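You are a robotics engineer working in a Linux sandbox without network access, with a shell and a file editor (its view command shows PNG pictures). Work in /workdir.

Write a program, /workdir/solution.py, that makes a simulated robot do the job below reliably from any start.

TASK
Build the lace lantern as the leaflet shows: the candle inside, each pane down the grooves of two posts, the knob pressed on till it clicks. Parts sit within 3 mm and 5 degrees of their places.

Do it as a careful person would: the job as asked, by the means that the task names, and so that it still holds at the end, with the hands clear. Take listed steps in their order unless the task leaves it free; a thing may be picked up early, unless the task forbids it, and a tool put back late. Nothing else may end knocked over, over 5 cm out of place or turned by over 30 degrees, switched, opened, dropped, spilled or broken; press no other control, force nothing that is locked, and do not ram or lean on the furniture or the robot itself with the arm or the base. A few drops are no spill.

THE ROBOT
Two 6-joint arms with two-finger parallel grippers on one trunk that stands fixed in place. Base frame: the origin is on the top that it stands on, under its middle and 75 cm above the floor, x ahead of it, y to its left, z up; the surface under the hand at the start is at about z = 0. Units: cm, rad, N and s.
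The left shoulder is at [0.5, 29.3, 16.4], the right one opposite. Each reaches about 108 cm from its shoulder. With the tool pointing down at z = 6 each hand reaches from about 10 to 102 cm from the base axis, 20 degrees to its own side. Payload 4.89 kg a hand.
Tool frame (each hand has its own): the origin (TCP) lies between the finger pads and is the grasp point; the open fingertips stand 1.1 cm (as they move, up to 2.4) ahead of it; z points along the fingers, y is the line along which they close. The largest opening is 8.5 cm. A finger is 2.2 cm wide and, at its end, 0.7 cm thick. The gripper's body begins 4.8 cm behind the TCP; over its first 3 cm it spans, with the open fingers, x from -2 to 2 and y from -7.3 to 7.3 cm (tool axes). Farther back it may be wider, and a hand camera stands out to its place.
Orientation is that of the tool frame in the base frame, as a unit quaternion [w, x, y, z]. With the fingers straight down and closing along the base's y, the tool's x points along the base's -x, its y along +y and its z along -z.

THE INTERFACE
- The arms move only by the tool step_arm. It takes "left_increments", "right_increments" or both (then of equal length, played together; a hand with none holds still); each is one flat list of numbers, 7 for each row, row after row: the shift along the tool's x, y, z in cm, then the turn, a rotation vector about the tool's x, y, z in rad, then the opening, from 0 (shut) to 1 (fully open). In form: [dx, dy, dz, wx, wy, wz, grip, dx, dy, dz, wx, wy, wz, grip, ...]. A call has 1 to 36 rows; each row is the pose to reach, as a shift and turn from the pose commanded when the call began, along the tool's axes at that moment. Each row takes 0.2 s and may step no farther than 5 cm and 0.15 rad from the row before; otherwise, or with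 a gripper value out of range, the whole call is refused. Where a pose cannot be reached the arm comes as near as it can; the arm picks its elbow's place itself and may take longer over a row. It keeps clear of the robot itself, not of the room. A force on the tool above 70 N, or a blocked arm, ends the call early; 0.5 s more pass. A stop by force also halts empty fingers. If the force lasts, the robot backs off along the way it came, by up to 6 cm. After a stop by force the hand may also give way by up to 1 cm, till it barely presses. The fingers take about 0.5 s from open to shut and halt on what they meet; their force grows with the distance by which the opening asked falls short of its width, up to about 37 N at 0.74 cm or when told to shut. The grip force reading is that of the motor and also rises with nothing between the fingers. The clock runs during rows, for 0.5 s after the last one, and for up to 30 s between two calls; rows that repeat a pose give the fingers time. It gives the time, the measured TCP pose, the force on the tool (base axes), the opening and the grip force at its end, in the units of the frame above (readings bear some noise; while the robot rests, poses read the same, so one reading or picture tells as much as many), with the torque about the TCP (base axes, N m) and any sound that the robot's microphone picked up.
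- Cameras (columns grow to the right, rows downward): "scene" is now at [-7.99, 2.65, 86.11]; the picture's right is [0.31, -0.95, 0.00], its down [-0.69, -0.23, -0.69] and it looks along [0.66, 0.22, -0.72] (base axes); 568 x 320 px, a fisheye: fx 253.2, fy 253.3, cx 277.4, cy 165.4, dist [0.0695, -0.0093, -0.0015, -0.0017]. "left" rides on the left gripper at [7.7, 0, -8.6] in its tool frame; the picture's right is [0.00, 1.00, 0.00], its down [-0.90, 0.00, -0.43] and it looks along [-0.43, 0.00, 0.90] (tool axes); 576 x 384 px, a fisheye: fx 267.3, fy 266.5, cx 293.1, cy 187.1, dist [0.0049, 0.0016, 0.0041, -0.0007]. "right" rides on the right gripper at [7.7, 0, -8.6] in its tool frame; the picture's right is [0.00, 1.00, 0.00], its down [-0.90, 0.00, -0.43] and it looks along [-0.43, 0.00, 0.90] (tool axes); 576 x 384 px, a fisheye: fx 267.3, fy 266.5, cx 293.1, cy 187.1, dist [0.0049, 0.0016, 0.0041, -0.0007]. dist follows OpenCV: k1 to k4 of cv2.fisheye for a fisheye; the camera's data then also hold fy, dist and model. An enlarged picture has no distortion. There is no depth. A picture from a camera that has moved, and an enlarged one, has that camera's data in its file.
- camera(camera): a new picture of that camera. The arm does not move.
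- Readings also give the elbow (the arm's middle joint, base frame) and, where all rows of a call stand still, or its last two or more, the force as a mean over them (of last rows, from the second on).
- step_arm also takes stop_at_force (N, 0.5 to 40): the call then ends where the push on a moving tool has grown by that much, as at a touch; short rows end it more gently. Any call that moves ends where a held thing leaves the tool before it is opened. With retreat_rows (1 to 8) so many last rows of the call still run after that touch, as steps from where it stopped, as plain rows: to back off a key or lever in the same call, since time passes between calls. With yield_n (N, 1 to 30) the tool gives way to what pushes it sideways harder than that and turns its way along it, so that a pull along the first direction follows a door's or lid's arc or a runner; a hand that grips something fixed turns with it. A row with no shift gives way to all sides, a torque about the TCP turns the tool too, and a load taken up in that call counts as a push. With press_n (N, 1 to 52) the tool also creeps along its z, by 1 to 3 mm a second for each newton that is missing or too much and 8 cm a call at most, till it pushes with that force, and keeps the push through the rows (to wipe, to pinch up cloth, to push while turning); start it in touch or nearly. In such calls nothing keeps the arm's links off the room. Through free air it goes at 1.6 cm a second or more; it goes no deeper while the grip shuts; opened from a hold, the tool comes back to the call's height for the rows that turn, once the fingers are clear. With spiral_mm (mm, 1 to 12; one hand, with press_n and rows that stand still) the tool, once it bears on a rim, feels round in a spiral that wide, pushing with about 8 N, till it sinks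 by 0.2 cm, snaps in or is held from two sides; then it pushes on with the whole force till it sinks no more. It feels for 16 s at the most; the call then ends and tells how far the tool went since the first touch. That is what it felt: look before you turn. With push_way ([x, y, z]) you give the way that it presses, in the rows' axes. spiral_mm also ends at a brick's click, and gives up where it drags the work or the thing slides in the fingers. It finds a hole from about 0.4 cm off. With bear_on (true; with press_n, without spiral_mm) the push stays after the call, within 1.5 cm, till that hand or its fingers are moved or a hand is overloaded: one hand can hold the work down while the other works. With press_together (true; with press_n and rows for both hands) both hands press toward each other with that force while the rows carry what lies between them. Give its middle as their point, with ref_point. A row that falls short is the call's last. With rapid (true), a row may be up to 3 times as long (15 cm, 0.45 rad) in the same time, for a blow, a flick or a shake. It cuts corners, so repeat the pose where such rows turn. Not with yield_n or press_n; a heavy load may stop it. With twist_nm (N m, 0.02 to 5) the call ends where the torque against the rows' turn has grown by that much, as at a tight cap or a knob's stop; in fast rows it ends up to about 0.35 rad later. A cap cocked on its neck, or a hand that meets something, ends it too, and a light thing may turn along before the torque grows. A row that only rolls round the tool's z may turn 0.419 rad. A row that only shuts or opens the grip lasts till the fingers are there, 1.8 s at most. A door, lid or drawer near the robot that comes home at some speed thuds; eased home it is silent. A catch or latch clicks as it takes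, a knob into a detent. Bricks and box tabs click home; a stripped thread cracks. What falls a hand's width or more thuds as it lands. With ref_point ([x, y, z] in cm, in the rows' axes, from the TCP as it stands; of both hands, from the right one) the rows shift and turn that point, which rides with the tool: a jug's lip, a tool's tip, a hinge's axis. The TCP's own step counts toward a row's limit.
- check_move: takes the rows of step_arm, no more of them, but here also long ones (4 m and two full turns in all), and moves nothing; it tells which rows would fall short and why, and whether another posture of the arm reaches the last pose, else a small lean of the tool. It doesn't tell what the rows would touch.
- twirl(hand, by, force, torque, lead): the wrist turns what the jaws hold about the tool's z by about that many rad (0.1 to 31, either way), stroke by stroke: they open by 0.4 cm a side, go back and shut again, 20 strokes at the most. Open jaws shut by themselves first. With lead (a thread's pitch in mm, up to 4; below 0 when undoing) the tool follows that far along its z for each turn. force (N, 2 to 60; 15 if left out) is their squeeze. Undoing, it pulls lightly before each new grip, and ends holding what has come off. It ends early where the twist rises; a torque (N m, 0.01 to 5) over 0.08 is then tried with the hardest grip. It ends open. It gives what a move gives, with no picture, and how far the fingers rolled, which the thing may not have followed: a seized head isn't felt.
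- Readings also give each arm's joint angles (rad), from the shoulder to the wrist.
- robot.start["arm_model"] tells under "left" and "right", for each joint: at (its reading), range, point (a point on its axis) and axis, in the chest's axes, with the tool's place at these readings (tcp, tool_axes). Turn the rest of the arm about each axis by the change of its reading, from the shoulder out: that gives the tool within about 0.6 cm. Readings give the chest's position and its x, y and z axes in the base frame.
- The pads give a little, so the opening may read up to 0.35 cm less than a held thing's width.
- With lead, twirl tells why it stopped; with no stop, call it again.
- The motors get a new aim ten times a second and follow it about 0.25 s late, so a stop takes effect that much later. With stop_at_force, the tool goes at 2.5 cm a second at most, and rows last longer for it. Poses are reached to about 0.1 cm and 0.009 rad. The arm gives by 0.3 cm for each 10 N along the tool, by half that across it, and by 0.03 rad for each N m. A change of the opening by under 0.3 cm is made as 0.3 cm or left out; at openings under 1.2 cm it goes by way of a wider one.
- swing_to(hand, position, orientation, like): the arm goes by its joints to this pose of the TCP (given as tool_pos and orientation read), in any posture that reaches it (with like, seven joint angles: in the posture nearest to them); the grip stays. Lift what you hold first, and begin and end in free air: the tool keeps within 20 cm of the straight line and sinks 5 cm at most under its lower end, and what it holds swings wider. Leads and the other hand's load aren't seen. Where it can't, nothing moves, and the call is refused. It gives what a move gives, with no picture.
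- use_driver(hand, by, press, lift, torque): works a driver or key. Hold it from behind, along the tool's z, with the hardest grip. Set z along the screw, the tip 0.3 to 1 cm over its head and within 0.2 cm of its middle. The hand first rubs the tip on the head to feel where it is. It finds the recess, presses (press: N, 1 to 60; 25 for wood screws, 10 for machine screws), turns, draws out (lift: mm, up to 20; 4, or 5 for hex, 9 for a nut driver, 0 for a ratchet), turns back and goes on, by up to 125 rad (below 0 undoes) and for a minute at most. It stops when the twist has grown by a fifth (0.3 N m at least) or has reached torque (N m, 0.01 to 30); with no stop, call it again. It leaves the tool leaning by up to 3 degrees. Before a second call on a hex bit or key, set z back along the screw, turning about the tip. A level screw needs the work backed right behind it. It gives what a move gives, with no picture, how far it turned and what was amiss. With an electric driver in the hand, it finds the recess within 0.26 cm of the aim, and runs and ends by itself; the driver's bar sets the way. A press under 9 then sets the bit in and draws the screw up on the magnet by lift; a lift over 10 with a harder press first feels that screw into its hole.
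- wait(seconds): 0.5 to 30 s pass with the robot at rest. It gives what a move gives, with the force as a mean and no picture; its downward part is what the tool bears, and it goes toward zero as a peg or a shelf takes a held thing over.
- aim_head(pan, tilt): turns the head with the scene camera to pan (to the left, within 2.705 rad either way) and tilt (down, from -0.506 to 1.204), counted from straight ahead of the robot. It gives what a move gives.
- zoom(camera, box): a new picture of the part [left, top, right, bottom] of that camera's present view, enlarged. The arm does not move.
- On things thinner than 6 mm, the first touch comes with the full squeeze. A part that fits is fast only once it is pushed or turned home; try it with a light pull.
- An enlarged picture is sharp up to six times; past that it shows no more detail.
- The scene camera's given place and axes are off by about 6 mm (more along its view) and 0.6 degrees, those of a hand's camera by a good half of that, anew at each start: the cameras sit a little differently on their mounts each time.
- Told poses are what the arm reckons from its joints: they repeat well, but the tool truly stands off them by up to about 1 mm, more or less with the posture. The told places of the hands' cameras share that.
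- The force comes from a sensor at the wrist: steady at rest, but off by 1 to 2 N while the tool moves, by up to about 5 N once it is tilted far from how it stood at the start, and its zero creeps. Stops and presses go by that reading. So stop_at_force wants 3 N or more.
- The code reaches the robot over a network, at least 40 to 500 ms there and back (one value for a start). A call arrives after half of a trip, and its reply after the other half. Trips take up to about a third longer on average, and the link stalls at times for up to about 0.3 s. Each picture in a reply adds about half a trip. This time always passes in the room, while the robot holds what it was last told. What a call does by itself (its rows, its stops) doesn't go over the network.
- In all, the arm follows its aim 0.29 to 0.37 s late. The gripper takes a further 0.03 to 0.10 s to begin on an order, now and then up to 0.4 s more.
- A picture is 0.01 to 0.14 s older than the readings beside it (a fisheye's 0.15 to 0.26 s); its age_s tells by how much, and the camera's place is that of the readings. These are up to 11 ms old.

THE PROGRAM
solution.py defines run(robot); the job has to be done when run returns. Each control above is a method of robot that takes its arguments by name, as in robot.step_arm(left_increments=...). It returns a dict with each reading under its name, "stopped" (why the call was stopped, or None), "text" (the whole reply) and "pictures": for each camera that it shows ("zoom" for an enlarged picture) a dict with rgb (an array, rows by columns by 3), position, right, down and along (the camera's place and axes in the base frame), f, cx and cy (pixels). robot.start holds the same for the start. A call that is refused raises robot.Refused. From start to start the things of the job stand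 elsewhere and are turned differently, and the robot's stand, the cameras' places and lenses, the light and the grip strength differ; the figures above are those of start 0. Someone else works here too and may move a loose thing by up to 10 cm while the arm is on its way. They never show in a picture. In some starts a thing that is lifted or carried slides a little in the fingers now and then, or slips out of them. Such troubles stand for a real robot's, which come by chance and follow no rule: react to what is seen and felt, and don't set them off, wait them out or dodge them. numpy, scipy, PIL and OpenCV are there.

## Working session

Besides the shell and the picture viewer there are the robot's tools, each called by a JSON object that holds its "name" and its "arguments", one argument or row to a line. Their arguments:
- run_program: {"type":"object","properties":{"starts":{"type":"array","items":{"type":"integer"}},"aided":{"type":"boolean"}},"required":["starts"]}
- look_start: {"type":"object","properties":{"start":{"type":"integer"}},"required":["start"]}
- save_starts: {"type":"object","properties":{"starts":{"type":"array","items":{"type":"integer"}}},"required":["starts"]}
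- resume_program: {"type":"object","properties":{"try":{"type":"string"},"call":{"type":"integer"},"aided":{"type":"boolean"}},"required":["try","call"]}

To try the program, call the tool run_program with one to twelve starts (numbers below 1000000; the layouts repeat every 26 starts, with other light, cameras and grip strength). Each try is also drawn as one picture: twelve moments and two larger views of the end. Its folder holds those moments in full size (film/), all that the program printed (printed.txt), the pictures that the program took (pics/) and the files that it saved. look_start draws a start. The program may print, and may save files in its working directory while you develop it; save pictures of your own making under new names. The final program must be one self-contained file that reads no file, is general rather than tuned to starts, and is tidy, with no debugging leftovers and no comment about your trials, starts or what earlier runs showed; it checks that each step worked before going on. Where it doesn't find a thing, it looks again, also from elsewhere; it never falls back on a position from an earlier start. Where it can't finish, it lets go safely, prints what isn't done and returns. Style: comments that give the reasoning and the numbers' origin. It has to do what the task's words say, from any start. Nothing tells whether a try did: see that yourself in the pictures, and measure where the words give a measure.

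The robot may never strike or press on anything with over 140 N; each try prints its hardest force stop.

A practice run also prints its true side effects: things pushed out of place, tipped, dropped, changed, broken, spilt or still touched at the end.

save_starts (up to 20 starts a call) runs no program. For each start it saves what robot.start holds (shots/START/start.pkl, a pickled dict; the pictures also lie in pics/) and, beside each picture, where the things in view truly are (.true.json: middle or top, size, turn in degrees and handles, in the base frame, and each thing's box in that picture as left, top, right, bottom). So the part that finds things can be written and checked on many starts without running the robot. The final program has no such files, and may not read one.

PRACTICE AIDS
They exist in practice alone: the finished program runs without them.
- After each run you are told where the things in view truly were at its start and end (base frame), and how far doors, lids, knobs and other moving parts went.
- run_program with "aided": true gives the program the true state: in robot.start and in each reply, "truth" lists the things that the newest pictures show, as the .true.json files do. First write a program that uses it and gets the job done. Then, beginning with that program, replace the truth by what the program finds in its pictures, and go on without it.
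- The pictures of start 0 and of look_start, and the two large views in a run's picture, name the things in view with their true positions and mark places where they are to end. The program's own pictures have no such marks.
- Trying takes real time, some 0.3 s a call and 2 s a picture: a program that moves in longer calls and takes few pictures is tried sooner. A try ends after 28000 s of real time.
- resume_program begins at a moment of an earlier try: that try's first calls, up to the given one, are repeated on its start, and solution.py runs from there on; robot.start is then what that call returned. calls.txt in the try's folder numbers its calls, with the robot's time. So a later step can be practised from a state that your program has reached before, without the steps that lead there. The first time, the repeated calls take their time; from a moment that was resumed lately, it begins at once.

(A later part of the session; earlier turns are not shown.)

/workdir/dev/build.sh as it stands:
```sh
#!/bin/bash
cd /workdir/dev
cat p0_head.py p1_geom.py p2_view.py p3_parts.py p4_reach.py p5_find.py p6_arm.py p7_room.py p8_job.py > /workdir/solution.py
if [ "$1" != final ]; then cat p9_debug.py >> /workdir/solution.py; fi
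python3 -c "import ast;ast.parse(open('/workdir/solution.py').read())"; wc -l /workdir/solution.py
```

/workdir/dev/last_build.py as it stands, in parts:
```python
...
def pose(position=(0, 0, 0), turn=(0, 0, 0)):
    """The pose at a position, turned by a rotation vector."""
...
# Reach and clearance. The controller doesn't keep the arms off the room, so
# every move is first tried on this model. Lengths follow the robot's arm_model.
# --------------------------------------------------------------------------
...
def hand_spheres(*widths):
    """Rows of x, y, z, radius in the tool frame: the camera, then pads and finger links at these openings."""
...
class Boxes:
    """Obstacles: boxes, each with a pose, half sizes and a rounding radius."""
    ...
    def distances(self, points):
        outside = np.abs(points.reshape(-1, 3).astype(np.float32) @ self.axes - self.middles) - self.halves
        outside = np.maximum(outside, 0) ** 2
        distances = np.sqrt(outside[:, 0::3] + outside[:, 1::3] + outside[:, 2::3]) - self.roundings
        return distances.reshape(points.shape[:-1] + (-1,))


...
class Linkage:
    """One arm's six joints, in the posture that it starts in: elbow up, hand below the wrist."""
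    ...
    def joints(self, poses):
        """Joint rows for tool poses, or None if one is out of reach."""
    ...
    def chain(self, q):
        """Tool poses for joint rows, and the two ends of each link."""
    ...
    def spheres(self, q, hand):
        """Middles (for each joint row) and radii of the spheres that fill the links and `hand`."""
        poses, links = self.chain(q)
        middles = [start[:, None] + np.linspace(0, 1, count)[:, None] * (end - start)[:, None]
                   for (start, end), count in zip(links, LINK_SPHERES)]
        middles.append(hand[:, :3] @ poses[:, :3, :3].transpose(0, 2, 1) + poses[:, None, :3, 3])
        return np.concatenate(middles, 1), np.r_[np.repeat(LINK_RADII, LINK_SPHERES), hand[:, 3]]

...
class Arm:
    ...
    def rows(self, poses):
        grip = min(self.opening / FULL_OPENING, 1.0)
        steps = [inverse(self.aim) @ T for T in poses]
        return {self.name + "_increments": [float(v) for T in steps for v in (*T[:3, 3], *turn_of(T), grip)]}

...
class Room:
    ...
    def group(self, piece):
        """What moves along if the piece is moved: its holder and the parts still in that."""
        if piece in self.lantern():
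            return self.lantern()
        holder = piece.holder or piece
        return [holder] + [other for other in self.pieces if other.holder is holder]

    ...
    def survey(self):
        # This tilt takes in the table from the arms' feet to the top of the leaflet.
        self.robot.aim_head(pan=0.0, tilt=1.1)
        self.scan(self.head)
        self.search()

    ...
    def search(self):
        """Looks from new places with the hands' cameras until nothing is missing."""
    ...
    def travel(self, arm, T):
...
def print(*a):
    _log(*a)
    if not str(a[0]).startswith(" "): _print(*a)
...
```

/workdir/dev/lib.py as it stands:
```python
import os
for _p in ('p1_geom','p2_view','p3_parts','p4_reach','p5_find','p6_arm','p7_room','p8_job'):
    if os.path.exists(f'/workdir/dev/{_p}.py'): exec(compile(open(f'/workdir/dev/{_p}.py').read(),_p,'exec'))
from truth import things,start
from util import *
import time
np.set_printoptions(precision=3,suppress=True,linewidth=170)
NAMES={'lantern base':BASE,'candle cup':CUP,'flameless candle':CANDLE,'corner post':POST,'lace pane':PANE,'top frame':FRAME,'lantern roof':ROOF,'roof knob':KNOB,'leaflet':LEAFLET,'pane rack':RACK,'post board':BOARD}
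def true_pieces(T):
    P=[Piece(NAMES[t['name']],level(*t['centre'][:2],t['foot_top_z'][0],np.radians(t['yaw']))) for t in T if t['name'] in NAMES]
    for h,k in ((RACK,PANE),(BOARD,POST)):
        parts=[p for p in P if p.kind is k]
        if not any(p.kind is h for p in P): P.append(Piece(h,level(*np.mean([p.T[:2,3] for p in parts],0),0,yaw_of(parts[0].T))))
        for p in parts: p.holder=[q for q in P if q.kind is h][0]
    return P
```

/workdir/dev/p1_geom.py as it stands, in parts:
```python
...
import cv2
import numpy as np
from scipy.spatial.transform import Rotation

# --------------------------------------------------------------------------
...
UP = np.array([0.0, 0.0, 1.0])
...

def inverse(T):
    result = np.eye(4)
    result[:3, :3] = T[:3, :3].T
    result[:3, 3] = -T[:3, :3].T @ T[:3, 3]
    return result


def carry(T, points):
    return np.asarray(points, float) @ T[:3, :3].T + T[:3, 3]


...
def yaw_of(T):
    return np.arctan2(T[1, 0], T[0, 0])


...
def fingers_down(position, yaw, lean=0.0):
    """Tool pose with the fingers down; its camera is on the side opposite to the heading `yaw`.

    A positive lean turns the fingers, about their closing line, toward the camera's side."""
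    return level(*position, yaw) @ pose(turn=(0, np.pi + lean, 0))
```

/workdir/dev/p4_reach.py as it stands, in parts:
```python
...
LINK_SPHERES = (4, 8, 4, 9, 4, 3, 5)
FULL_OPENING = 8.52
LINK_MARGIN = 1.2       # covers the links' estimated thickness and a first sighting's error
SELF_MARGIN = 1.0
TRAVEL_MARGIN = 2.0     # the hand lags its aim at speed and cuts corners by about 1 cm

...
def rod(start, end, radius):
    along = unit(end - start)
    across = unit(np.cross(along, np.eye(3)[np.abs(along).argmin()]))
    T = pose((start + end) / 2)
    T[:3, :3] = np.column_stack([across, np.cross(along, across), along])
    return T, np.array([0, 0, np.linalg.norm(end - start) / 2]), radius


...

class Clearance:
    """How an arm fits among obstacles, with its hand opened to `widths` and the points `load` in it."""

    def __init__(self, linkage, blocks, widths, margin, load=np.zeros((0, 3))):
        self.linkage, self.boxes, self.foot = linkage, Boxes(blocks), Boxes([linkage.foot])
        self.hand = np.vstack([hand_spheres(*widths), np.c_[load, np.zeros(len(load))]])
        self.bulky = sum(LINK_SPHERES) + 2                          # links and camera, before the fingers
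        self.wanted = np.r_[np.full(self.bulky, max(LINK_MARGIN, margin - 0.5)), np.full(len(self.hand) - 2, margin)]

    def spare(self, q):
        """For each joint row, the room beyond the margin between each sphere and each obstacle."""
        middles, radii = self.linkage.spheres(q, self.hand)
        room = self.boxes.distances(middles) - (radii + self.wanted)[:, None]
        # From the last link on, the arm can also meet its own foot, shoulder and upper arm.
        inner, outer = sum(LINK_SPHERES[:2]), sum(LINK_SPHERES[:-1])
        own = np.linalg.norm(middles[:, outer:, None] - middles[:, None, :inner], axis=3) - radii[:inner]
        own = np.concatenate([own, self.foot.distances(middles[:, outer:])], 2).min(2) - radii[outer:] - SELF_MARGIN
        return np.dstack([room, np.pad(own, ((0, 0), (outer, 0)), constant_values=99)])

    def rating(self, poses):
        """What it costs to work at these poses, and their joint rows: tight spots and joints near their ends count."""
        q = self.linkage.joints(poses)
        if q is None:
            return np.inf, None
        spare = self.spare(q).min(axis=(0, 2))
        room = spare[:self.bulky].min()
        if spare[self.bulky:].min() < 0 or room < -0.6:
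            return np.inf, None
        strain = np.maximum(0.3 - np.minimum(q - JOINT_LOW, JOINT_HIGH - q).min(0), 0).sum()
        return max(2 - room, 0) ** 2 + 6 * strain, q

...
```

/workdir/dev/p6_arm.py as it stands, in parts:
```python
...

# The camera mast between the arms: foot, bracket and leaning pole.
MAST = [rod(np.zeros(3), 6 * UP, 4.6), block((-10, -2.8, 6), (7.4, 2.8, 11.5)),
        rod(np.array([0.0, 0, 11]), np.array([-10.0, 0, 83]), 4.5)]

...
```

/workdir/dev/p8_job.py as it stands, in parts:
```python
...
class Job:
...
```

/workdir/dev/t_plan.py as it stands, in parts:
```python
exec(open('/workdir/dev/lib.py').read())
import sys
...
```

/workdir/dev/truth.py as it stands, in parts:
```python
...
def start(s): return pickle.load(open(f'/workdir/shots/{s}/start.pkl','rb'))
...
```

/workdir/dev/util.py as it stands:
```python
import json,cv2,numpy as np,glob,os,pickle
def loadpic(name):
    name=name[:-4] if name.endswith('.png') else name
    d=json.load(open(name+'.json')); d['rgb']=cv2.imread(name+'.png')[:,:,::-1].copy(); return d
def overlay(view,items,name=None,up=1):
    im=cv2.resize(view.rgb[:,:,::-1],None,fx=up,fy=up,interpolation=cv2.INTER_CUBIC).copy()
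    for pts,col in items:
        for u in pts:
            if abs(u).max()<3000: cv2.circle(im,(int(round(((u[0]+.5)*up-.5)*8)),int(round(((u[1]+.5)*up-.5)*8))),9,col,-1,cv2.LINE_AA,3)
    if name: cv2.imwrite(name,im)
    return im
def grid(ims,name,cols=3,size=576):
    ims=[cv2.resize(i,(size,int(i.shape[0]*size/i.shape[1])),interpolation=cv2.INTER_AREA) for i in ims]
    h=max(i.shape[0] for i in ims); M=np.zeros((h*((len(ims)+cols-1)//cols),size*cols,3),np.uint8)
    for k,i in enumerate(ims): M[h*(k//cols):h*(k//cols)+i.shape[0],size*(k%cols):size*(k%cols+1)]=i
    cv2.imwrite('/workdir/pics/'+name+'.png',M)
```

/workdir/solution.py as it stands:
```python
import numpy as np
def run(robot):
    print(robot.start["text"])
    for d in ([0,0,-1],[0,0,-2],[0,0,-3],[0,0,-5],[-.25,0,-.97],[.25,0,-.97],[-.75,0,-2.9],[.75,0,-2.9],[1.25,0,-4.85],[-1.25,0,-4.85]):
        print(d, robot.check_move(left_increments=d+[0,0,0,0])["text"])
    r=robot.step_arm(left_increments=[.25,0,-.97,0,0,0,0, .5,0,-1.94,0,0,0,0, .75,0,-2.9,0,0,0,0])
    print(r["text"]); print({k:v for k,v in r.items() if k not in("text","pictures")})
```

{"name": "resume_program", "arguments": {
  "try": "012_start0",
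  "call": 53
}}

```text
start 0: the program ran to its end; ended at 89 s after 11 calls; force stops 0; side effects: ln candle is still touched; picture: runs/013_start0/film.png
truly, at the start (base frame, cm): lantern base middle [30.0, -4.9, 1.1], turned -59.0 degrees; candle cup middle [21.5, 34.7, 0.9], turned -117.0 degrees; flameless candle middle [12.3, 28.4, 3.2], turned 175.0 degrees; corner post middle [11.4, 8.7, 8.0], turned -55.0 degrees; lace pane middle [27.3, -31.8, 6.6], turned -54.0 degrees; corner post middle [16.3, 12.2, 8.0], turned 35.0 degrees; lace pane middle [30.9, -29.2, 6.6], turned -54.0 degrees; corner post middle [14.8, 3.8, 8.0], turned -55.0 degrees; lace pane middle [34.6, -26.5, 6.6], turned -54.0 degrees; corner post middle [19.7, 7.2, 8.0], turned -145.0 degrees; lace pane middle [38.2, -23.9, 6.6], turned -54.0 degrees; top frame middle [38.2, 16.6, 0.6], turned -79.0 degrees; lantern roof middle [49.1, -40.3, 3.5], turned -32.0 degrees; roof knob middle [20.9, -14.7, 1.6], turned -156.0 degrees; leaflet middle [58.4, 5.2, 13.3], turned -80.0 degrees; pane rack middle [32.8, -27.8, 1.5], turned -54.0 degrees
truly, at the end (base frame, cm): lantern base middle [30.0, -4.9, 1.1], turned -59.0 degrees; candle cup middle [30.0, -4.9, 2.5], turned -176.0 degrees; flameless candle middle [12.9, 27.1, 5.7], turned 175.0 degrees; corner post middle [11.4, 8.7, 8.0], turned -55.0 degrees; lace pane middle [27.3, -31.8, 6.6], turned -54.0 degrees; corner post middle [16.3, 12.2, 8.0], turned 35.0 degrees; lace pane middle [30.9, -29.2, 6.6], turned -54.0 degrees; corner post middle [14.8, 3.8, 8.0], turned -55.0 degrees; lace pane middle [34.6, -26.5, 6.6], turned -54.0 degrees; corner post middle [19.7, 7.2, 8.0], turned -145.0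 degrees; lace pane middle [38.2, -23.9, 6.6], turned -54.0 degrees; top frame middle [38.2, 16.6, 0.6], turned -79.0 degrees; lantern roof middle [49.1, -40.3, 3.5], turned -32.0 degrees; roof knob middle [20.9, -14.7, 1.6], turned -156.0 degrees; post board middle [15.5, 8.0, 1.1], turned -55.0 degrees; yellow spool middle [9.2, 60.9, 1.1], turned -79.0 degrees
t: [0.002, 1.1]
[0, 0, -1] every row is in reach
[0, 0, -2] every row is in reach
[0, 0, -3] every row is in reach
[0, 0, -5] every row is in reach
[-0.25, 0, -0.97] every row is in reach
[0.25, 0, -0.97] every row is in reach
[-0.75, 0, -2.9] left hand would fall short: row 1 (row 1: the arm would meet the robot's body; short by 2.1 cm and 0.0 rad; no clear posture reaches the last pose from here; it does with the tool turned by [0.122, -0.227, -0.07] rad about the base axes)
[0.75, 0, -2.9] every row is in reach
[1.25, 0, -4.85] every row is in reach
[-1.25, 0, -4.85] left hand would fall short: row 1 (row 1: the arm would meet the robot's body; short by 4.1 cm and 0.0 rad; no clear posture reaches the last pose from here; it does with the tool turned by [0.122, -0.227, -0.07] rad about the base axes)
clock: 88.6
left_tool_pos: [13.04, 26.83, 7.54]
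left_orientation: [-0.062, 0.86, -0.496, -0.107]
left_contact_force: [0.4, -1.0, -0.2]
left_moment: [0.11, 0.05, -0.05]
left_width: 3.76
left_gripper_force: 37.1
left_joint angles: [0.48, -0.702, 0.0, 2.686, 1.775, 1.703, 2.59]
left_elbow: [-18.71, 54.09, 48.9]
right_tool_pos: [49.62, -46.51, 26.91]
right_orientation: [0.0, -0.001, 1.0, 0.0]
right_contact_force: [0.3, 0.3, 0.0]
right_moment: [-0.04, 0.06, 0.0]
right_width: 8.52
right_gripper_force: 0.0
right_joint angles: [-0.414, -0.159, 0.0, 1.916, 1.758, 1.571, -0.414]
right_elbow: [0.09, -38.58, 58.39]
left joints allow a turn about the tool's z of: [0.175, -0.349]
chest position: [0.0, 0.02, 16.4]
chest axes: [[1.0, 0.0, 0.0], [0.0, 1.0, 0.0], [0.0, 0.0, 1.0]]
head pan, tilt: [0.002, 1.1]
{'stopped': None, 'clock': 88.6, 'left_tool_pos': [13.04, 26.83, 7.54], 'left_orientation': [-0.062, 0.86, -0.496, -0.107], 'left_contact_force': [0.4, -1.0, -0.2], 'left_moment': [0.11, 0.05, -0.05], 'left_width': 3.76, 'left_gripper_force': 37.1, 'left_joint angles': [0.48, -0.702, 0.0, 2.686, 1.775, 1.703, 2.59], 'left_elbow': [-18.71, 54.09, 48.9], 'right_tool_pos': [49.62, -46.51, 26.91], 'right_orientation': [0.0, -0.001, 1.0, 0.0], 'right_contact_force': [0.3, 0.3, 0.0], 'right_moment': [-0.04, 0.06, 0.0], 'right_width': 8.52, 'right_gripper_force': 0.0, 'right_joint angles': [-0.414, -0.159, 0.0, 1.916, 1.758, 1.571, -0.414], 'right_elbow': [0.09, -38.58, 58.39], "left joints allow a turn about the tool's z of": [0.175, -0.349], 'chest position': [0.0, 0.02, 16.4], 'chest axes': [[1.0, 0.0, 0.0], [0.0, 1.0, 0.0], [0.0, 0.0, 1.0]], 'head pan, tilt': [0.002, 1.1]}
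```

```bash
cd /workdir/dev && python3 - <<'EOF'
s=open('p1_geom.py').read()
a=s.index('def inverse(T):'); b=s.index('def carry')
s=s[:a]+s[b:]
s=s.replace("import numpy as np\n","import numpy as np\nfrom numpy.linalg import inv as inverse\n")
open('p1_geom.py','w').write(s)
EOF
./build.sh final; cat >> ../solution.py <<'EOF'

import pickle, re
def run(robot):
    job = Job(robot); room = job.room
    room.survey()
    out=[]
    rng=np.random.default_rng(1)
    for arm in room.arms[:1]:
        for home in (fingers_down((26,27,33),0.0), fingers_down((26,27,33),2.0), fingers_down((26,27,33),-2.0)):
            try: room.travel(arm, home)
            except Trouble as t:
                print(t); continue
            q0=arm.linkage.joints(arm.aim)[0]
            n=0
            while n<170:
                if n%2:
                    ang=rng.uniform(-1.8,1.0); p=arm.linkage.root*(1,1,0)+rng.uniform(8,16)*np.array([np.cos(ang),np.sin(ang),0])+rng.uniform(3,30)*UP
                else:
                    p=np.array([rng.uniform(0,14),rng.uniform(-8,12),rng.uniform(3,30)])
                T=fingers_down(p,yaw_of(home)+np.pi+rng.uniform(-1.5,1.5),rng.choice([0,0,0,-.25,.25,-.5,.5]))
                q1=arm.linkage.joints(T)
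                if q1 is None: continue
                qs=q0+np.r_[np.linspace(0.1,0.45,4),np.linspace(0.5,1,32)][:,None]*(q1[0]-q0)
                poses=arm.linkage.chain(qs)[0]
                arm.opening=rng.choice([8.52,3.0])
                try: text=robot.check_move(**arm.rows(poses))["text"]
                except robot.Refused as e: text="REFUSED "+str(e)
                out.append((arm.name,qs,arm.opening,arm.partner.q,text)); n+=1
            arm.opening=8.52
    pickle.dump(out,open("probe.pkl","wb"))
    print(len(out))
EOF
```

```text
1669 /workdir/solution.py
```

{"name": "run_program", "arguments": {
  "starts": [0]
}}

```text
start 0: the program ran to its end; ended at 232 s after 528 calls; force stops 0; side effects: none; picture: runs/014_start0/film.png
truly, at the start (base frame, cm): lantern base middle [30.0, -4.9, 1.1], turned -59.0 degrees; candle cup middle [21.5, 34.7, 0.9], turned -117.0 degrees; flameless candle middle [12.3, 28.4, 3.2], turned 175.0 degrees; corner post middle [11.4, 8.7, 8.0], turned -55.0 degrees; lace pane middle [27.3, -31.8, 6.6], turned -54.0 degrees; corner post middle [16.3, 12.2, 8.0], turned 35.0 degrees; lace pane middle [30.9, -29.2, 6.6], turned -54.0 degrees; corner post middle [14.8, 3.8, 8.0], turned -55.0 degrees; lace pane middle [34.6, -26.5, 6.6], turned -54.0 degrees; corner post middle [19.7, 7.2, 8.0], turned -145.0 degrees; lace pane middle [38.2, -23.9, 6.6], turned -54.0 degrees; top frame middle [38.2, 16.6, 0.6], turned -79.0 degrees; lantern roof middle [49.1, -40.3, 3.5], turned -32.0 degrees; roof knob middle [20.9, -14.7, 1.6], turned -156.0 degrees; leaflet middle [58.4, 5.2, 13.3], turned -80.0 degrees; pane rack middle [32.8, -27.8, 1.5], turned -54.0 degrees
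truly, at the end (base frame, cm): lantern base middle [30.0, -4.9, 1.1], turned -59.0 degrees; candle cup middle [21.5, 34.7, 0.9], turned -117.0 degrees; flameless candle middle [12.3, 28.4, 3.2], turned 175.0 degrees; corner post middle [11.4, 8.7, 8.0], turned -55.0 degrees; lace pane middle [27.3, -31.8, 6.6], turned -54.0 degrees; corner post middle [16.3, 12.2, 8.0], turned 35.0 degrees; lace pane middle [30.9, -29.2, 6.6], turned -54.0 degrees; corner post middle [14.8, 3.8, 8.0], turned -55.0 degrees; lace pane middle [34.6, -26.5, 6.6], turned -54.0 degrees; corner post middle [19.7, 7.2, 8.0], turned -145.0 degrees; lace pane middle [38.2, -23.9, 6.6], turned -54.0 degrees; top frame middle [38.2, 16.6, 0.6], turned -79.0 degrees; lantern roof middle [49.1, -40.3, 3.5], turned -32.0 degrees; roof knob middle [20.9, -14.7, 1.6], turned -156.0 degrees; pane rack middle [32.8, -27.8, 1.5], turned -54.0 degrees; post board middle [15.5, 8.0, 1.1], turned -55.0 degrees
510
```

```bash
cd /workdir/dev && cat > t_self.py <<'EOF'
exec(open('/workdir/dev/lib.py').read())
import pickle,re,collections
D=pickle.load(open('/workdir/runs/014_start0/probe.pkl','rb'))
S=start(0); L=Linkage(-1,np.add(S["chest position"],S["arm_model"]["left"]["point"][0]))
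print(collections.Counter(re.sub(r'[-\d\.]+','#',d[4])[:110] for d in D).most_common(12))
rows=[]
for _,qs,op,pq,text in D:
    m=re.search(r'\(row (\d+): ([^;]*);',text)
    n=int(m.group(1))-1 if m else 36
    if m and 'meet' not in m.group(2): continue
    rows.append((qs,op,n,m.group(2) if m else ''))
def feats(q,op):
    mid,rad=L.spheres(q,hand_spheres(op)); mid=mid[0]
    inner,outer=sum(LINK_SPHERES[:2]),sum(LINK_SPHERES[:-1])
    own=np.linalg.norm(mid[:,None]-mid[None,:inner],axis=2)-rad[:inner]
    F=np.c_[own[:,:4].min(1),own[:,4:].min(1),Boxes([L.foot]+MAST).distances(mid)]-rad[:,None]
    groups=[slice(16,25),slice(25,29),slice(29,32),slice(32,37),slice(37,39),slice(39,None)]
    return np.array([F[g].min(0) for g in groups])
G=['fore','w1','w2','tool','cam','fing']; O=['shoulder','upper','foot','mfoot','mbrack','pole']
ok=np.array([feats(qs[i],op) for qs,op,n,_ in rows for i in range(max(n-3,0),n)])
print('min over OK poses\n',O); 
for g,r in zip(G,ok.min(0)): print(g,r)
bad=np.array([feats(qs[n],op) for qs,op,n,_ in rows if n<36])
who=collections.defaultdict(list)
for b,(qs,op,n,why) in zip(bad,[r for r in rows if r[2]<36]):
    i,j=np.unravel_index(b.argmin(),b.shape); who[G[i],O[j],why].append(b.min())
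for k,v in sorted(who.items()): print(k,len(v),np.percentile(v,[0,25,50,75,90,100]))
T=pose([12.14,28.46,6.4])@fingers_down((0,0,0),0)
EOF
python3 t_self.py
```

```text
[('every row is in reach', 228), ('left hand would fall short: row #, #, #, #, #, #, #, #, #, #, #, #, #, #, #, #, #, #, #, #, #, #, #, #, #, #, ', 45), ("left hand would fall short: row #, #, #, #, # (row #: the arm would meet the robot's body; short by # cm and #", 17), ("left hand would fall short: row #, # (row #: the arm would meet the robot's body; short by # cm and # rad; no ", 14), ("left hand would fall short: row #, #, #, # (row #: the arm would meet the robot's body; short by # cm and # ra", 14), ("left hand would fall short: row #, #, # (row #: the arm would meet the robot's body; short by # cm and # rad; ", 13), ("left hand would fall short: row #, #, #, #, #, #, #, #, #, #, #, #, # (row #: the arm would meet the robot's b", 13), ('left hand would fall short: row #, #, #, #, #, #, #, #, #, #, #, #, #, #, #, #, #, #, #, #, #, #, #, #, #, # (', 12), ("left hand would fall short: row #, #, #, #, #, #, #, #, #, #, #, #, #, # (row #: the arm would meet the robot'", 11), ('left hand would fall short: row #, #, #, #, #, #, #, #, #, #, #, #, #, #, #, #, #, #, #, #, #, #, #, # (row #:', 11), ('left hand would fall short: row #, #, #, #, #, #, #, #, #, #, #, #, #, #, #, #, #, #, #, #, #, #, #, #, # (row', 11), ("left hand would fall short: row #, #, #, #, #, #, # (row #: the arm would meet the robot's body; short by # cm", 10)]
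min over OK poses
 ['shoulder', 'upper', 'foot', 'mfoot', 'mbrack', 'pole']
fore [ 6.045  3.3    4.171 17.997 13.47  -0.274]
w1 [ 6.06   5.269  4.188 12.083 10.62  -5.634]
w2 [ 4.4    3.098  8.001 12.112 10.568 -6.697]
tool [ 3.908  4.304  5.846  2.585 -1.013 -5.184]
cam [ 1.052  1.867  2.178  1.361 -0.783 -5.33 ]
fing [ 0.593  1.519  1.717 -0.547 -1.7   -5.191]
('cam', 'pole', 'the arm would meet the other arm') 1 [2.263 2.263 2.263 2.263 2.263 2.263]
('cam', 'pole', "the arm would meet the robot's body") 16 [-6.026 -5.679 -5.102 -4.81  -4.268 -2.073]
('cam', 'shoulder', "the arm would meet the robot's body") 20 [0.729 1.091 1.274 1.569 2.027 3.026]
('fing', 'foot', "the arm would meet the robot's body") 14 [1.487 1.711 1.796 2.116 2.593 3.27 ]
('fing', 'pole', "the arm would meet the robot's body") 22 [-5.759 -4.047 -3.276 -2.029 -1.108 -0.591]
('fing', 'shoulder', "the arm would meet the robot's body") 68 [0.237 1.613 2.168 2.604 2.996 3.29 ]
('fore', 'pole', "the arm would meet the robot's body") 7 [-0.183  1.23   1.346  1.539  1.698  1.758]
('fore', 'upper', "the arm would meet the robot's body") 65 [3.3 3.3 3.3 3.3 3.3 3.3]
('tool', 'pole', "the arm would meet the robot's body") 4 [-5.033 -4.199 -3.241 -2.445 -2.238 -2.1  ]
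('w1', 'pole', "the arm would meet the robot's body") 2 [-5.788 -5.302 -4.817 -4.332 -4.04  -3.846]
('w2', 'pole', 'the arm would meet the other arm') 1 [3.251 3.251 3.251 3.251 3.251 3.251]
('w2', 'pole', "the arm would meet the robot's body") 7 [-7.354 -6.124 -5.382 -3.91  -2.46  -2.317]
```

```bash
cd /workdir/dev && cat >> t_self.py <<'EOF'
print('--- by opening, own parts only')
for opening in (8.52,3.0):
  for use in ('actual','full'):
    who=collections.defaultdict(list)
    for qs,op,n,why in rows:
        if n<36 and op==opening and 'body' in why:
            f=feats(qs[n],op if use=='actual' else 8.52); f[0,1]=99
            if f[:,3:].min()<1.9: continue
            f=f[:,:3]
            i,j=np.unravel_index(f.argmin(),f.shape); who[G[i],O[j]].append(f.min())
    for k,v in sorted(who.items()): print(opening,use,k,len(v),np.percentile(v,[0,25,50,75,90,100]))
EOF
python3 t_self.py | sed -n '/---/,$p'
```

```text
--- by opening, own parts only
8.52 actual ('cam', 'shoulder') 7 [0.867 1.052 1.288 1.757 2.116 2.295]
8.52 actual ('fing', 'foot') 16 [ 1.487  1.729  1.824  8.272 10.49  10.546]
8.52 actual ('fing', 'shoulder') 53 [0.522 1.728 2.388 2.981 5.186 8.886]
8.52 full ('cam', 'shoulder') 7 [0.867 1.052 1.288 1.757 2.116 2.295]
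8.52 full ('fing', 'foot') 16 [ 1.487  1.729  1.824  8.272 10.49  10.546]
8.52 full ('fing', 'shoulder') 53 [0.522 1.728 2.388 2.981 5.186 8.886]
3.0 actual ('cam', 'shoulder') 14 [0.729 1.139 1.358 1.65  2.651 5.026]
3.0 actual ('fing', 'foot') 9 [2.138 3.27  3.374 3.493 4.57  7.428]
3.0 actual ('fing', 'shoulder') 68 [ 0.237  2.501  3.573  4.168  7.196 10.557]
3.0 full ('cam', 'shoulder') 12 [0.729 1.059 1.239 1.528 1.674 1.776]
3.0 full ('fing', 'foot') 16 [ 1.521  1.852  3.398  6.829  9.771 10.802]
3.0 full ('fing', 'shoulder') 63 [1.165 2.078 2.479 2.912 3.147 9.032]
```

```bash
cd /workdir/dev && cat >> t_self.py <<'EOF'
print('=== unexplained')
names=np.repeat(['sh','up','elb','fore','w1','w2','tool'],LINK_SPHERES).tolist()+['cam']*2+['fing']*16
okp=[];badp=[]
for qs,op,n,why in rows:
    for i in range(0,n):
        mid,rad=L.spheres(qs[i],hand_spheres(8.52)); okp.append(np.c_[mid[0],rad])
    if n<36 and 'body' in why:
        f=feats(qs[n],8.52); f[0,1]=99
        if f[:,:3].min()>3.4:
            mid,rad=L.spheres(qs[n],hand_spheres(8.52)); badp.append(np.c_[mid[0],rad])
okp=np.array(okp); badp=np.array(badp); print(okp.shape,badp.shape)
# best capsule: vertical or leaning
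best=[]
for x0 in np.arange(-12,4,1.):
  for sl in np.arange(-.3,.11,.03):
    for top in (40,50,60,70,83):
      def d(P):
        z=np.clip(P[...,2],0,top); return (np.sqrt((P[...,0]-x0-sl*z)**2+P[...,1]**2+(P[...,2]-z)**2)-P[...,3]).min(1)
      r=np.percentile(d(okp[::3]),0.5); best.append(((d(badp)<r+1).mean(),x0,sl,top,r))
for b in sorted(best)[-6:]: print(np.round(b,2))
for P in badp[::3]:
    dist=Boxes(MAST).distances(P[:,:3])-P[:,3:]; i,j=np.unravel_index(dist.argmin(),dist.shape)
    k=(np.hypot(P[:,0],P[:,1])-P[:,3]).argmin()
    print(names[i],j,P[i],dist.min().round(1),'| axis',names[k],P[k])
EOF
python3 t_self.py | sed -n '/===/,$p'
```

```text
=== unexplained
(13373, 55, 4) (78, 55, 4)
[ 0.79  3.   -0.3  40.    2.65]
[ 0.79  3.   -0.3  50.    2.61]
[ 0.79  3.   -0.3  60.    2.61]
[ 0.79  3.   -0.3  70.    2.61]
[ 0.79  3.   -0.3  83.    2.61]
[ 0.79  3.   -0.27 40.    2.24]
fing 2 [-3.576 -1.409 36.099  2.1  ] -5.2 | axis tool [-0.929  3.433 39.025  4.3  ]
cam 2 [ 1.634 -0.761 16.596  2.8  ] -4.8 | axis tool [ 1.262 -1.998 35.397  4.3  ]
w1 2 [ 0.342 -0.442 44.406  4.3  ] -3.8 | axis w1 [ 0.342 -0.442 44.406  4.3  ]
cam 2 [-2.684  2.994 21.733  2.8  ] -4.1 | axis tool [ 0.663  2.661 40.275  4.3  ]
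cam 2 [-0.265  0.586 21.961  2.8  ] -5.9 | axis w2 [ 1.165 -0.505 36.161  4.3  ]
fing 2 [ 3.018  3.573 12.385  2.1  ] -1.8 | axis fing [ 3.018  3.573 12.385  2.1  ]
cam 2 [ 1.291 -2.959 29.778  2.8  ] -2.4 | axis cam [ 2.234  0.494 30.973  2.8  ]
cam 2 [-0.724  1.563 23.251  2.8  ] -5.5 | axis cam [-0.724  1.563 23.251  2.8  ]
tool 2 [-6.364  3.657 50.247  4.3  ] -5.0 | axis tool [-4.784  4.884 46.441  4.3  ]
fing 2 [-0.22  -0.518 24.129  1.7  ] -4.5 | axis fing [ 0.067 -0.77  26.973  2.1  ]
elb 2 [-6.61   7.176 42.53   6.   ] -3.0 | axis elb [-6.61   7.176 42.53   6.   ]
elb 2 [-6.835  7.151 42.387  6.   ] -2.9 | axis elb [-6.835  7.151 42.387  6.   ]
w2 2 [ 0.157  0.487 30.997  4.3  ] -5.9 | axis w2 [ 0.157  0.487 30.997  4.3  ]
cam 2 [ 2.103 -0.795 15.72   2.8  ] -4.5 | axis cam [ 2.103 -0.795 15.72   2.8  ]
fing 2 [ 3.719 -1.291 12.869  2.1  ] -2.5 | axis fing [ 3.719 -1.291 12.869  2.1  ]
tool 2 [ 1.635 -1.367 33.271  4.3  ] -3.9 | axis tool [ 1.635 -1.367 33.271  4.3  ]
elb 2 [-4.626  7.109 43.311  6.   ] -3.4 | axis elb [-4.626  7.109 43.311  6.   ]
sh 2 [ 6.945 26.248 16.4    6.   ] 16.8 | axis sh [ 6.945 26.248 16.4    6.   ]
fing 2 [ 0.112  4.427 13.99   1.7  ] -1.7 | axis fing [ 0.112  4.427 13.99   1.7  ]
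fing 2 [ 2.618 -1.44  12.893  1.7  ] -3.0 | axis fing [ 3.129 -0.147 15.404  2.1  ]
elb 2 [-11.778  12.055  45.416   6.   ] 3.4 | axis elb [-11.778  12.055  45.416   6.   ]
elb 2 [-2.578  7.697 44.759  6.   ] -2.5 | axis elb [-2.578  7.697 44.759  6.   ]
elb 2 [-10.615   7.148  40.144   6.   ] -0.8 | axis elb [-10.615   7.148  40.144   6.   ]
elb 2 [-10.164  12.207  46.496   6.   ] 2.8 | axis elb [-10.164  12.207  46.496   6.   ]
elb 2 [-9.481 10.852 45.465  6.   ] 1.3 | axis elb [-9.481 10.852 45.465  6.   ]
fing 2 [ 3.086  4.622 11.22   2.1  ] -1.0 | axis fing [ 3.086  4.622 11.22   2.1  ]
```

```bash
cd /workdir/dev && cat > ed.py <<'EOF'
def sub(f, a, b):
    f='/workdir/dev/'+f; s=open(f).read(); assert s.count(a)==1, (f,a,s.count(a)); open(f,'w').write(s.replace(a,b))
def cut(f, a, b, new):
    """replace from marker a up to (not including) marker b"""
    f='/workdir/dev/'+f; s=open(f).read(); assert s.count(a)==1,(f,a,s.count(a)); i=s.index(a); j=s.index(b,i+1) if b else len(s); open(f,'w').write(s[:i]+new+s[j:])
EOF
python3 - <<'EOF'
from ed import *
sub('p4_reach.py','SELF_MARGIN = 1.0\n','SELF_MARGIN = 3.2       # as much as check_move wants between the open hand and its own arm\n')
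cut('p4_reach.py','class Clearance:','    def rating(','''class Clearance:
    """How an arm fits among obstacles, with its hand opened to `widths` and the points `load` in it."""

    def __init__(self, linkage, blocks, widths, margin, load=np.zeros((0, 3))):
        self.linkage, self.boxes, self.foot = linkage, Boxes(blocks), Boxes([linkage.foot])
        real = np.vstack([hand_spheres(*widths), np.c_[load, np.zeros(len(load))]])
        # The controller reckons with wide open fingers, so their spheres follow; they only count against the arm.
        self.hand = np.vstack([real, hand_spheres(FULL_OPENING)[2:]])
        self.bulky = sum(LINK_SPHERES) + 2                          # links and camera, before the fingers
        self.wanted = np.r_[np.full(self.bulky, max(LINK_MARGIN, margin - 0.5)), np.full(len(real) - 2, margin),
                            np.full(len(self.hand) - len(real), -99)]

    def spare(self, q):
        """For each joint row, the room beyond the margin between each sphere and each obstacle."""
        middles, radii = self.linkage.spheres(q, self.hand)
        room = self.boxes.distances(middles) - (radii + self.wanted)[:, None]
        # From the last link on, the arm can also meet its own foot, shoulder and upper arm.
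        inner, outer = sum(LINK_SPHERES[:2]), sum(LINK_SPHERES[:-1])
        own = np.linalg.norm(middles[:, outer:, None] - middles[:, None, :inner], axis=3) - radii[:inner]
        own = np.concatenate([own, self.foot.distances(middles[:, outer:])], 2).min(2) - radii[outer:] - SELF_MARGIN
        return np.dstack([room, np.pad(own, ((0, 0), (outer, 0)), constant_values=99)])

''')
sub('p6_arm.py','''# The camera mast between the arms: foot, bracket and leaning pole.
''','''# The camera mast between the arms: foot, bracket, leaning pole, and the stretch that elbows must give a wide berth.
''')
sub('p6_arm.py','''np.array([-10.0, 0, 83]), 4.5)]''','''np.array([-10.0, 0, 83]), 4.5),
        rod(np.array([-7.0, 0, 38]), np.array([-9.0, 0, 56]), 7.0)]''')
EOF
python3 t_plan.py
```

```text
0 [ 84. -57.] 10 lr cuR0.25 caR0.25 poR poR poR poR paR paR paR paR frR roR knR 2s
1 [ 88. -59.] 12 lr cuR0.25 caR poR poR poR poR paR paR paR paR frR roR knL 2s
2 [ 84. -63.] 11 lr cuR caR poR poR poR poR paR paR paR paR frR roR knR 2s
3 [ 80. -59.] 10 l cuL0.25 caL0.25 poL poL poL0.25 poL0.25 paL paL paL0.25 paL0.50 frL roL0.25 knL 1s
4 [ 87. -58.] 11 lr cuR0.25 caR poR poR poR poR0.25 paR paR paR paR frR roR knR0.25 2s
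5 [ 89. -67.] 11 lr cuR caR poR poR poR poR paR paR paR paR frR roR knR 2s
6 [ 90. -69.] 11 l caL poL poL poL poL paL paL paL paL frL knL0.25 | cup [9.3 3.8] -> right [ 41. -10.] lean 0.50 | roof [ 30.1 -59. ] -> right [26.  27.5] lean 0.00 5s
7 [ 86. -59.] 10 lr cuR0.25 caR poR poR poR poR paR paR paR paR frR roR knL 2s
8 [ 91. -70.] 11 l cuL caL poL poL poL poL paL paL paL paL frL roL0.50 knL0.25 1s
9 [ 85. -64.] 11 lr cuR0.25 caR poR poR poR poR paR paR paR paL0.50 frL roR knR0.50 2s
10 [ 86. -57.] 11 lr cuR0.25 caR poR poR poR poR paR paR paR paL frL roR knR 2s
11 [ 81. -61.] 11 lr cuR0.25 caR poR poR poR poR paR paR paR0.25 paL frL roL knL0.25 2s
12 [ 83. -64.] 10 lr cuR caR poR poR poR poR paR paR paR paR frR roR knR 2s
13 [ 85. -52.] 11 lr cuR0.25 caR0.25 poR poR poR poR paR paR paR paR frR roR0.25 knR 2s
14 [ 87. -64.] 11 lr cuR caR0.25 poR poR poR poR paR paR paR paR frR roR knR0.25 2s
15 [ 87. -57.] 12 l cuL caL poL poL poL poL0.25 paL paL paL paL frL roL0.50 knL0.50 1s
16 [ 83. -57.] 11 lr cuL0.25 caL0.25 poL poL poL poL paL paL paL paL frL roL knL 2s
17 [ 85. -66.] 10 lr cuR caR poR poR poR poR paR paR paR paR frR roR knR0.25 2s
18 [ 86. -57.] 11 lr cuR caR0.25 poR poR poR poR paR paR paR paR frR roR knR0.25 2s
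19 [ 80. -58.] 12 lr cuR caR0.25 poR poR poR poR paR paR paR paL frL roL knL0.50 2s
20 [ 86. -57.] 12 lr cuR caR poR poR poR poR paR paR paR paR frR roR knR 2s
21 [ 83. -57.] 10 lr cuR0.25 caL poL poL poL poR paR paR paR paR frR roR knR 2s
22 [ 88. -66.] 11 l cuL caL poL poL poL poL paL paL paL paL frL roL0.50 knL0.50 1s
23 [ 85. -55.] 12 lr cuR caR0.25 poR poR poR poR paR paR paR paR frR roR knR0.25 2s
24 [ 81. -63.] 11 lr cuL caL0.25 poL poL poL poL paL paL paL paL frL roR knR0.25 2s
25 [ 76. -58.] 10 lr cuL caR0.50 poR poR poR poR paR paR paR paR frR roR knR 2s
```

```bash
cd /workdir/dev && ./build.sh
```

```text
1740 /workdir/solution.py
```

{"name": "run_program", "arguments": {
  "starts": [2,0,3,4]
}}

```text
start 2: the program ran to its end; ended at 475 s after 301 calls; force stops 0; side effects: ln frame is still touched; picture: runs/015_start2/film.png
truly, at the start (base frame, cm): lantern base middle [30.5, -11.3, 1.1], turned -79.0 degrees; candle cup middle [24.2, 26.6, 0.9], turned 2.0 degrees; flameless candle middle [12.9, 27.2, 3.2], turned 18.0 degrees; corner post middle [16.6, 12.0, 8.0], turned -107.0 degrees; lace pane middle [26.5, -30.1, 6.6], turned -79.0 degrees; corner post middle [22.3, 10.3, 8.0], turned -17.0 degrees; lace pane middle [30.9, -29.3, 6.6], turned -79.0 degrees; corner post middle [14.8, 6.3, 8.0], turned -107.0 degrees; lace pane middle [35.3, -28.4, 6.6], turned -79.0 degrees; corner post middle [20.6, 4.5, 8.0], turned 163.0 degrees; lace pane middle [39.7, -27.6, 6.6], turned -79.0 degrees; top frame middle [39.4, 11.0, 0.6], turned -77.0 degrees; lantern roof middle [32.4, -54.4, 3.5], turned -127.0 degrees; roof knob middle [7.9, -17.0, 1.6], turned -172.0 degrees; leaflet middle [62.2, -13.8, 13.3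], turned -75.0 degrees; pane rack middle [33.1, -28.9, 1.5], turned -79.0 degrees
truly, at the end (base frame, cm): lantern base middle [30.5, -11.3, 1.1], turned -79.0 degrees; candle cup middle [30.5, -11.3, 2.5], turned -17.0 degrees; flameless candle middle [30.4, -11.2, 5.6], turned -58.0 degrees; corner post middle [26.4, -17.4, 8.0], turned 11.0 degrees; lace pane middle [31.5, -16.4, 8.2], turned -169.0 degrees; corner post middle [24.4, -7.2, 8.0], turned -79.0 degrees; lace pane middle [29.6, -6.2, 8.2], turned 11.0 degrees; corner post middle [34.6, -5.2, 8.0], turned -169.0 degrees; lace pane middle [35.6, -10.3, 8.2], turned -79.0 degrees; corner post middle [36.6, -15.4, 8.0], turned 102.0 degrees; lace pane middle [25.4, -12.3, 8.2], turned -79.0 degrees; top frame middle [30.4, -11.4, 19.5], turned -79.0 degrees; lantern roof middle [32.4, -54.4, 3.5], turned -127.0 degrees; roof knob middle [7.9, -17.0, 1.6], turned -172.0 degrees; pane rack middle [33.1, -28.9, 1.5], turned -79.0 degrees; leaflet middle [62.2, -13.8, 13.3], turned -75.0 degrees
Trying again: the candle isn't where it was.
Trying again: the post isn't where it was.
Trying again: the post board isn't where it was.
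Trying again: the post isn't where it was.
Trying again: the lantern isn't where it was.
Not done: the lantern isn't where it was.
END real 266 cpu 28 pics 96

start 0: the program ran to its end; ended at 446 s after 331 calls; force stops 0; side effects: none; picture: runs/015_start0/film.png
truly, at the start (base frame, cm): lantern base middle [30.0, -4.9, 1.1], turned -59.0 degrees; candle cup middle [21.5, 34.7, 0.9], turned -117.0 degrees; flameless candle middle [12.3, 28.4, 3.2], turned 175.0 degrees; corner post middle [11.4, 8.7, 8.0], turned -55.0 degrees; lace pane middle [27.3, -31.8, 6.6], turned -54.0 degrees; corner post middle [16.3, 12.2, 8.0], turned 35.0 degrees; lace pane middle [30.9, -29.2, 6.6], turned -54.0 degrees; corner post middle [14.8, 3.8, 8.0], turned -55.0 degrees; lace pane middle [34.6, -26.5, 6.6], turned -54.0 degrees; corner post middle [19.7, 7.2, 8.0], turned -145.0 degrees; lace pane middle [38.2, -23.9, 6.6], turned -54.0 degrees; top frame middle [38.2, 16.6, 0.6], turned -79.0 degrees; lantern roof middle [49.1, -40.3, 3.5], turned -32.0 degrees; roof knob middle [20.9, -14.7, 1.6], turned -156.0 degrees; leaflet middle [58.4, 5.2, 13.3], turned -80.0 degrees; pane rack middle [32.8, -27.8, 1.5], turned -54.0 degrees
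truly, at the end (base frame, cm): lantern base middle [30.0, -4.9, 1.1], turned -59.0 degrees; candle cup middle [30.1, -4.9, 2.5], turned -176.0 degrees; flameless candle middle [30.0, -4.9, 5.6], turned 146.0 degrees; corner post middle [11.3, 8.8, 8.0], turned -55.0 degrees; lace pane middle [27.3, -31.8, 6.6], turned -54.0 degrees; corner post middle [28.2, -12.1, 8.0], turned 31.0 degrees; lace pane middle [30.9, -29.2, 6.6], turned -54.0 degrees; corner post middle [22.9, -3.1, 8.0], turned -58.0 degrees; lace pane middle [34.6, -26.5, 6.6], turned -54.0 degrees; corner post middle [31.8, 2.2, 8.0], turned -149.0 degrees; lace pane middle [38.2, -23.9, 6.6], turned -54.0 degrees; top frame middle [38.2, 16.6, 0.6], turned -79.0 degrees; lantern roof middle [49.1, -40.3, 3.5], turned -32.0 degrees; roof knob middle [20.9, -14.7, 1.6], turned -156.0 degrees; post board middle [15.5, 8.1, 1.1], turned -55.0 degrees
Trying again: the post isn't where it was.
Trying again: the post isn't where it was.
Trying again: the post isn't where it was.
Trying again: the post board isn't where it was.
Trying again: the post board isn't where it was.
Trying again: the post board isn't where it was.
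Trying again: the post board isn't where it was.
Trying again: the post board isn't where it was.
Not done: five tries at the post failed.
END real 267 cpu 42 pics 172

start 3: the program ran to its end; ended at 78 s after 61 calls; force stops 0; side effects: none; picture: runs/015_start3/film.png
truly, at the start (base frame, cm): lantern base middle [7.7, -15.7, 1.1], turned 48.0 degrees; candle cup middle [0.8, 23.6, 0.9], turned -62.0 degrees; flameless candle middle [21.6, -3.6, 3.2], turned -98.0 degrees; corner post middle [13.4, 14.6, 8.0], turned -77.0 degrees; lace pane middle [22.7, -29.8, 6.6], turned -70.0 degrees; corner post middle [19.2, 15.9, 8.0], turned 13.0 degrees; lace pane middle [26.9, -28.3, 6.6], turned -70.0 degrees; corner post middle [14.7, 8.7, 8.0], turned -77.0 degrees; lace pane middle [31.2, -26.7, 6.6], turned -70.0 degrees; corner post middle [20.6, 10.1, 8.0], turned -167.0 degrees; lace pane middle [35.4, -25.1, 6.6], turned -70.0 degrees; top frame middle [30.7, 17.3, 0.6], turned -85.0 degrees; lantern roof middle [35.7, -47.0, 3.5], turned 88.0 degrees; roof knob middle [38.6, -18.6, 1.6], turned -121.0 degrees; leaflet middle [54.1, 3.3, 13.3], turned -78.0 degrees; pane rack middle [29.1, -27.5, 1.5], turned -70.0 degrees
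truly, at the end (base frame, cm): lantern base middle [7.7, -15.7, 1.1], turned 48.0 degrees; candle cup middle [0.8, 23.6, 0.9], turned -62.0 degrees; flameless candle middle [21.6, -3.6, 3.2], turned -98.0 degrees; corner post middle [13.4, 14.6, 8.0], turned -77.0 degrees; lace pane middle [22.7, -29.8, 6.6], turned -70.0 degrees; corner post middle [19.2, 15.9, 8.0], turned 13.0 degrees; lace pane middle [26.9, -28.3, 6.6], turned -70.0 degrees; corner post middle [14.7, 8.7, 8.0], turned -77.0 degrees; lace pane middle [31.2, -26.7, 6.6], turned -70.0 degrees; corner post middle [20.6, 10.1, 8.0], turned -167.0 degrees; lace pane middle [35.4, -25.1, 6.6], turned -70.0 degrees; top frame middle [30.7, 17.3, 0.6], turned -85.0 degrees; lantern roof middle [35.7, -47.0, 3.5], turned 88.0 degrees; roof knob middle [38.6, -18.6, 1.6], turned -121.0 degrees; post board middle [17.0, 12.3, 1.1], turned -77.0 degrees
Trying again: the left arm stopped short (None).
Trying again: the left arm can't take that way.
Trying again: the left arm can't take that way.
Trying again: the left arm can't take that way.
Trying again: the left arm can't take that way.
Not done: five tries at the cup failed.
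END real 49 cpu 9 pics 36

start 4: the program ran to its end; ended at 529 s after 399 calls; force stops 0; side effects: ln frame is still touched; picture: runs/015_start4/film.png
truly, at the start (base frame, cm): lantern base middle [32.4, -2.4, 1.1], turned -59.0 degrees; candle cup middle [13.1, 30.1, 0.9], turned -93.0 degrees; flameless candle middle [28.6, 16.3, 3.2], turned -16.0 degrees; corner post middle [9.9, 11.2, 8.0], turned -73.0 degrees; lace pane middle [24.5, -19.1, 6.6], turned -110.0 degrees; corner post middle [15.6, 13.0, 8.0], turned 17.0 degrees; lace pane middle [28.8, -20.6, 6.6], turned -110.0 degrees; corner post middle [11.7, 5.5, 8.0], turned -73.0 degrees; lace pane middle [33.0, -22.1, 6.6], turned -110.0 degrees; corner post middle [17.4, 7.3, 8.0], turned -163.0 degrees; lace pane middle [37.2, -23.6, 6.6], turned -110.0 degrees; top frame middle [42.8, 24.2, 0.6], turned -36.0 degrees; lantern roof middle [53.6, -38.9, 3.5], turned -158.0 degrees; roof knob middle [23.8, -32.4, 1.6], turned -117.0 degrees; leaflet middle [58.4, -7.2, 13.3], turned -65.0 degrees; pane rack middle [30.9, -21.3, 1.5], turned -110.0 degrees
truly, at the end (base frame, cm): lantern base middle [32.4, -2.4, 1.1], turned -59.0 degrees; flameless candle middle [32.4, -2.4, 5.6], turned -47.0 degrees; corner post middle [39.5, -4.2, 8.0], turned 120.0 degrees; lace pane middle [29.8, 2.1, 8.2], turned -149.0 degrees; corner post middle [30.6, -9.5, 8.0], turned 31.0 degrees; lace pane middle [35.1, -6.8, 8.2], turned -149.0 degrees; corner post middle [25.3, -0.6, 8.0], turned -59.0 degrees; lace pane middle [36.9, 0.3, 8.2], turned -59.0 degrees; corner post middle [34.2, 4.8, 8.0], turned -149.0 degrees; lace pane middle [27.9, -5.0, 8.2], turned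 -59.0 degrees; top frame middle [32.3, -2.3, 19.4], turned -59.0 degrees; lantern roof middle [53.6, -38.9, 3.5], turned -158.0 degrees; roof knob middle [23.8, -32.4, 1.6], turned -117.0 degrees; pane rack middle [30.9, -21.3, 1.5], turned -110.0 degrees; post board middle [13.7, 9.3, 1.1], turned -73.0 degrees; leaflet middle [58.5, -7.2, 13.3], turned -65.0 degrees
Trying again: the post isn't where it was.
Trying again: the post isn't where it was.
Trying again: the post isn't where it was.
Trying again: the post board isn't where it was.
Trying again: the post board isn't where it was.
Trying again: the post board isn't where it was.
Trying again: the frame isn't where it was.
Trying again: the lantern isn't where it was.
Not done: the lantern isn't where it was.
END real 324 cpu 43 pics 162
```

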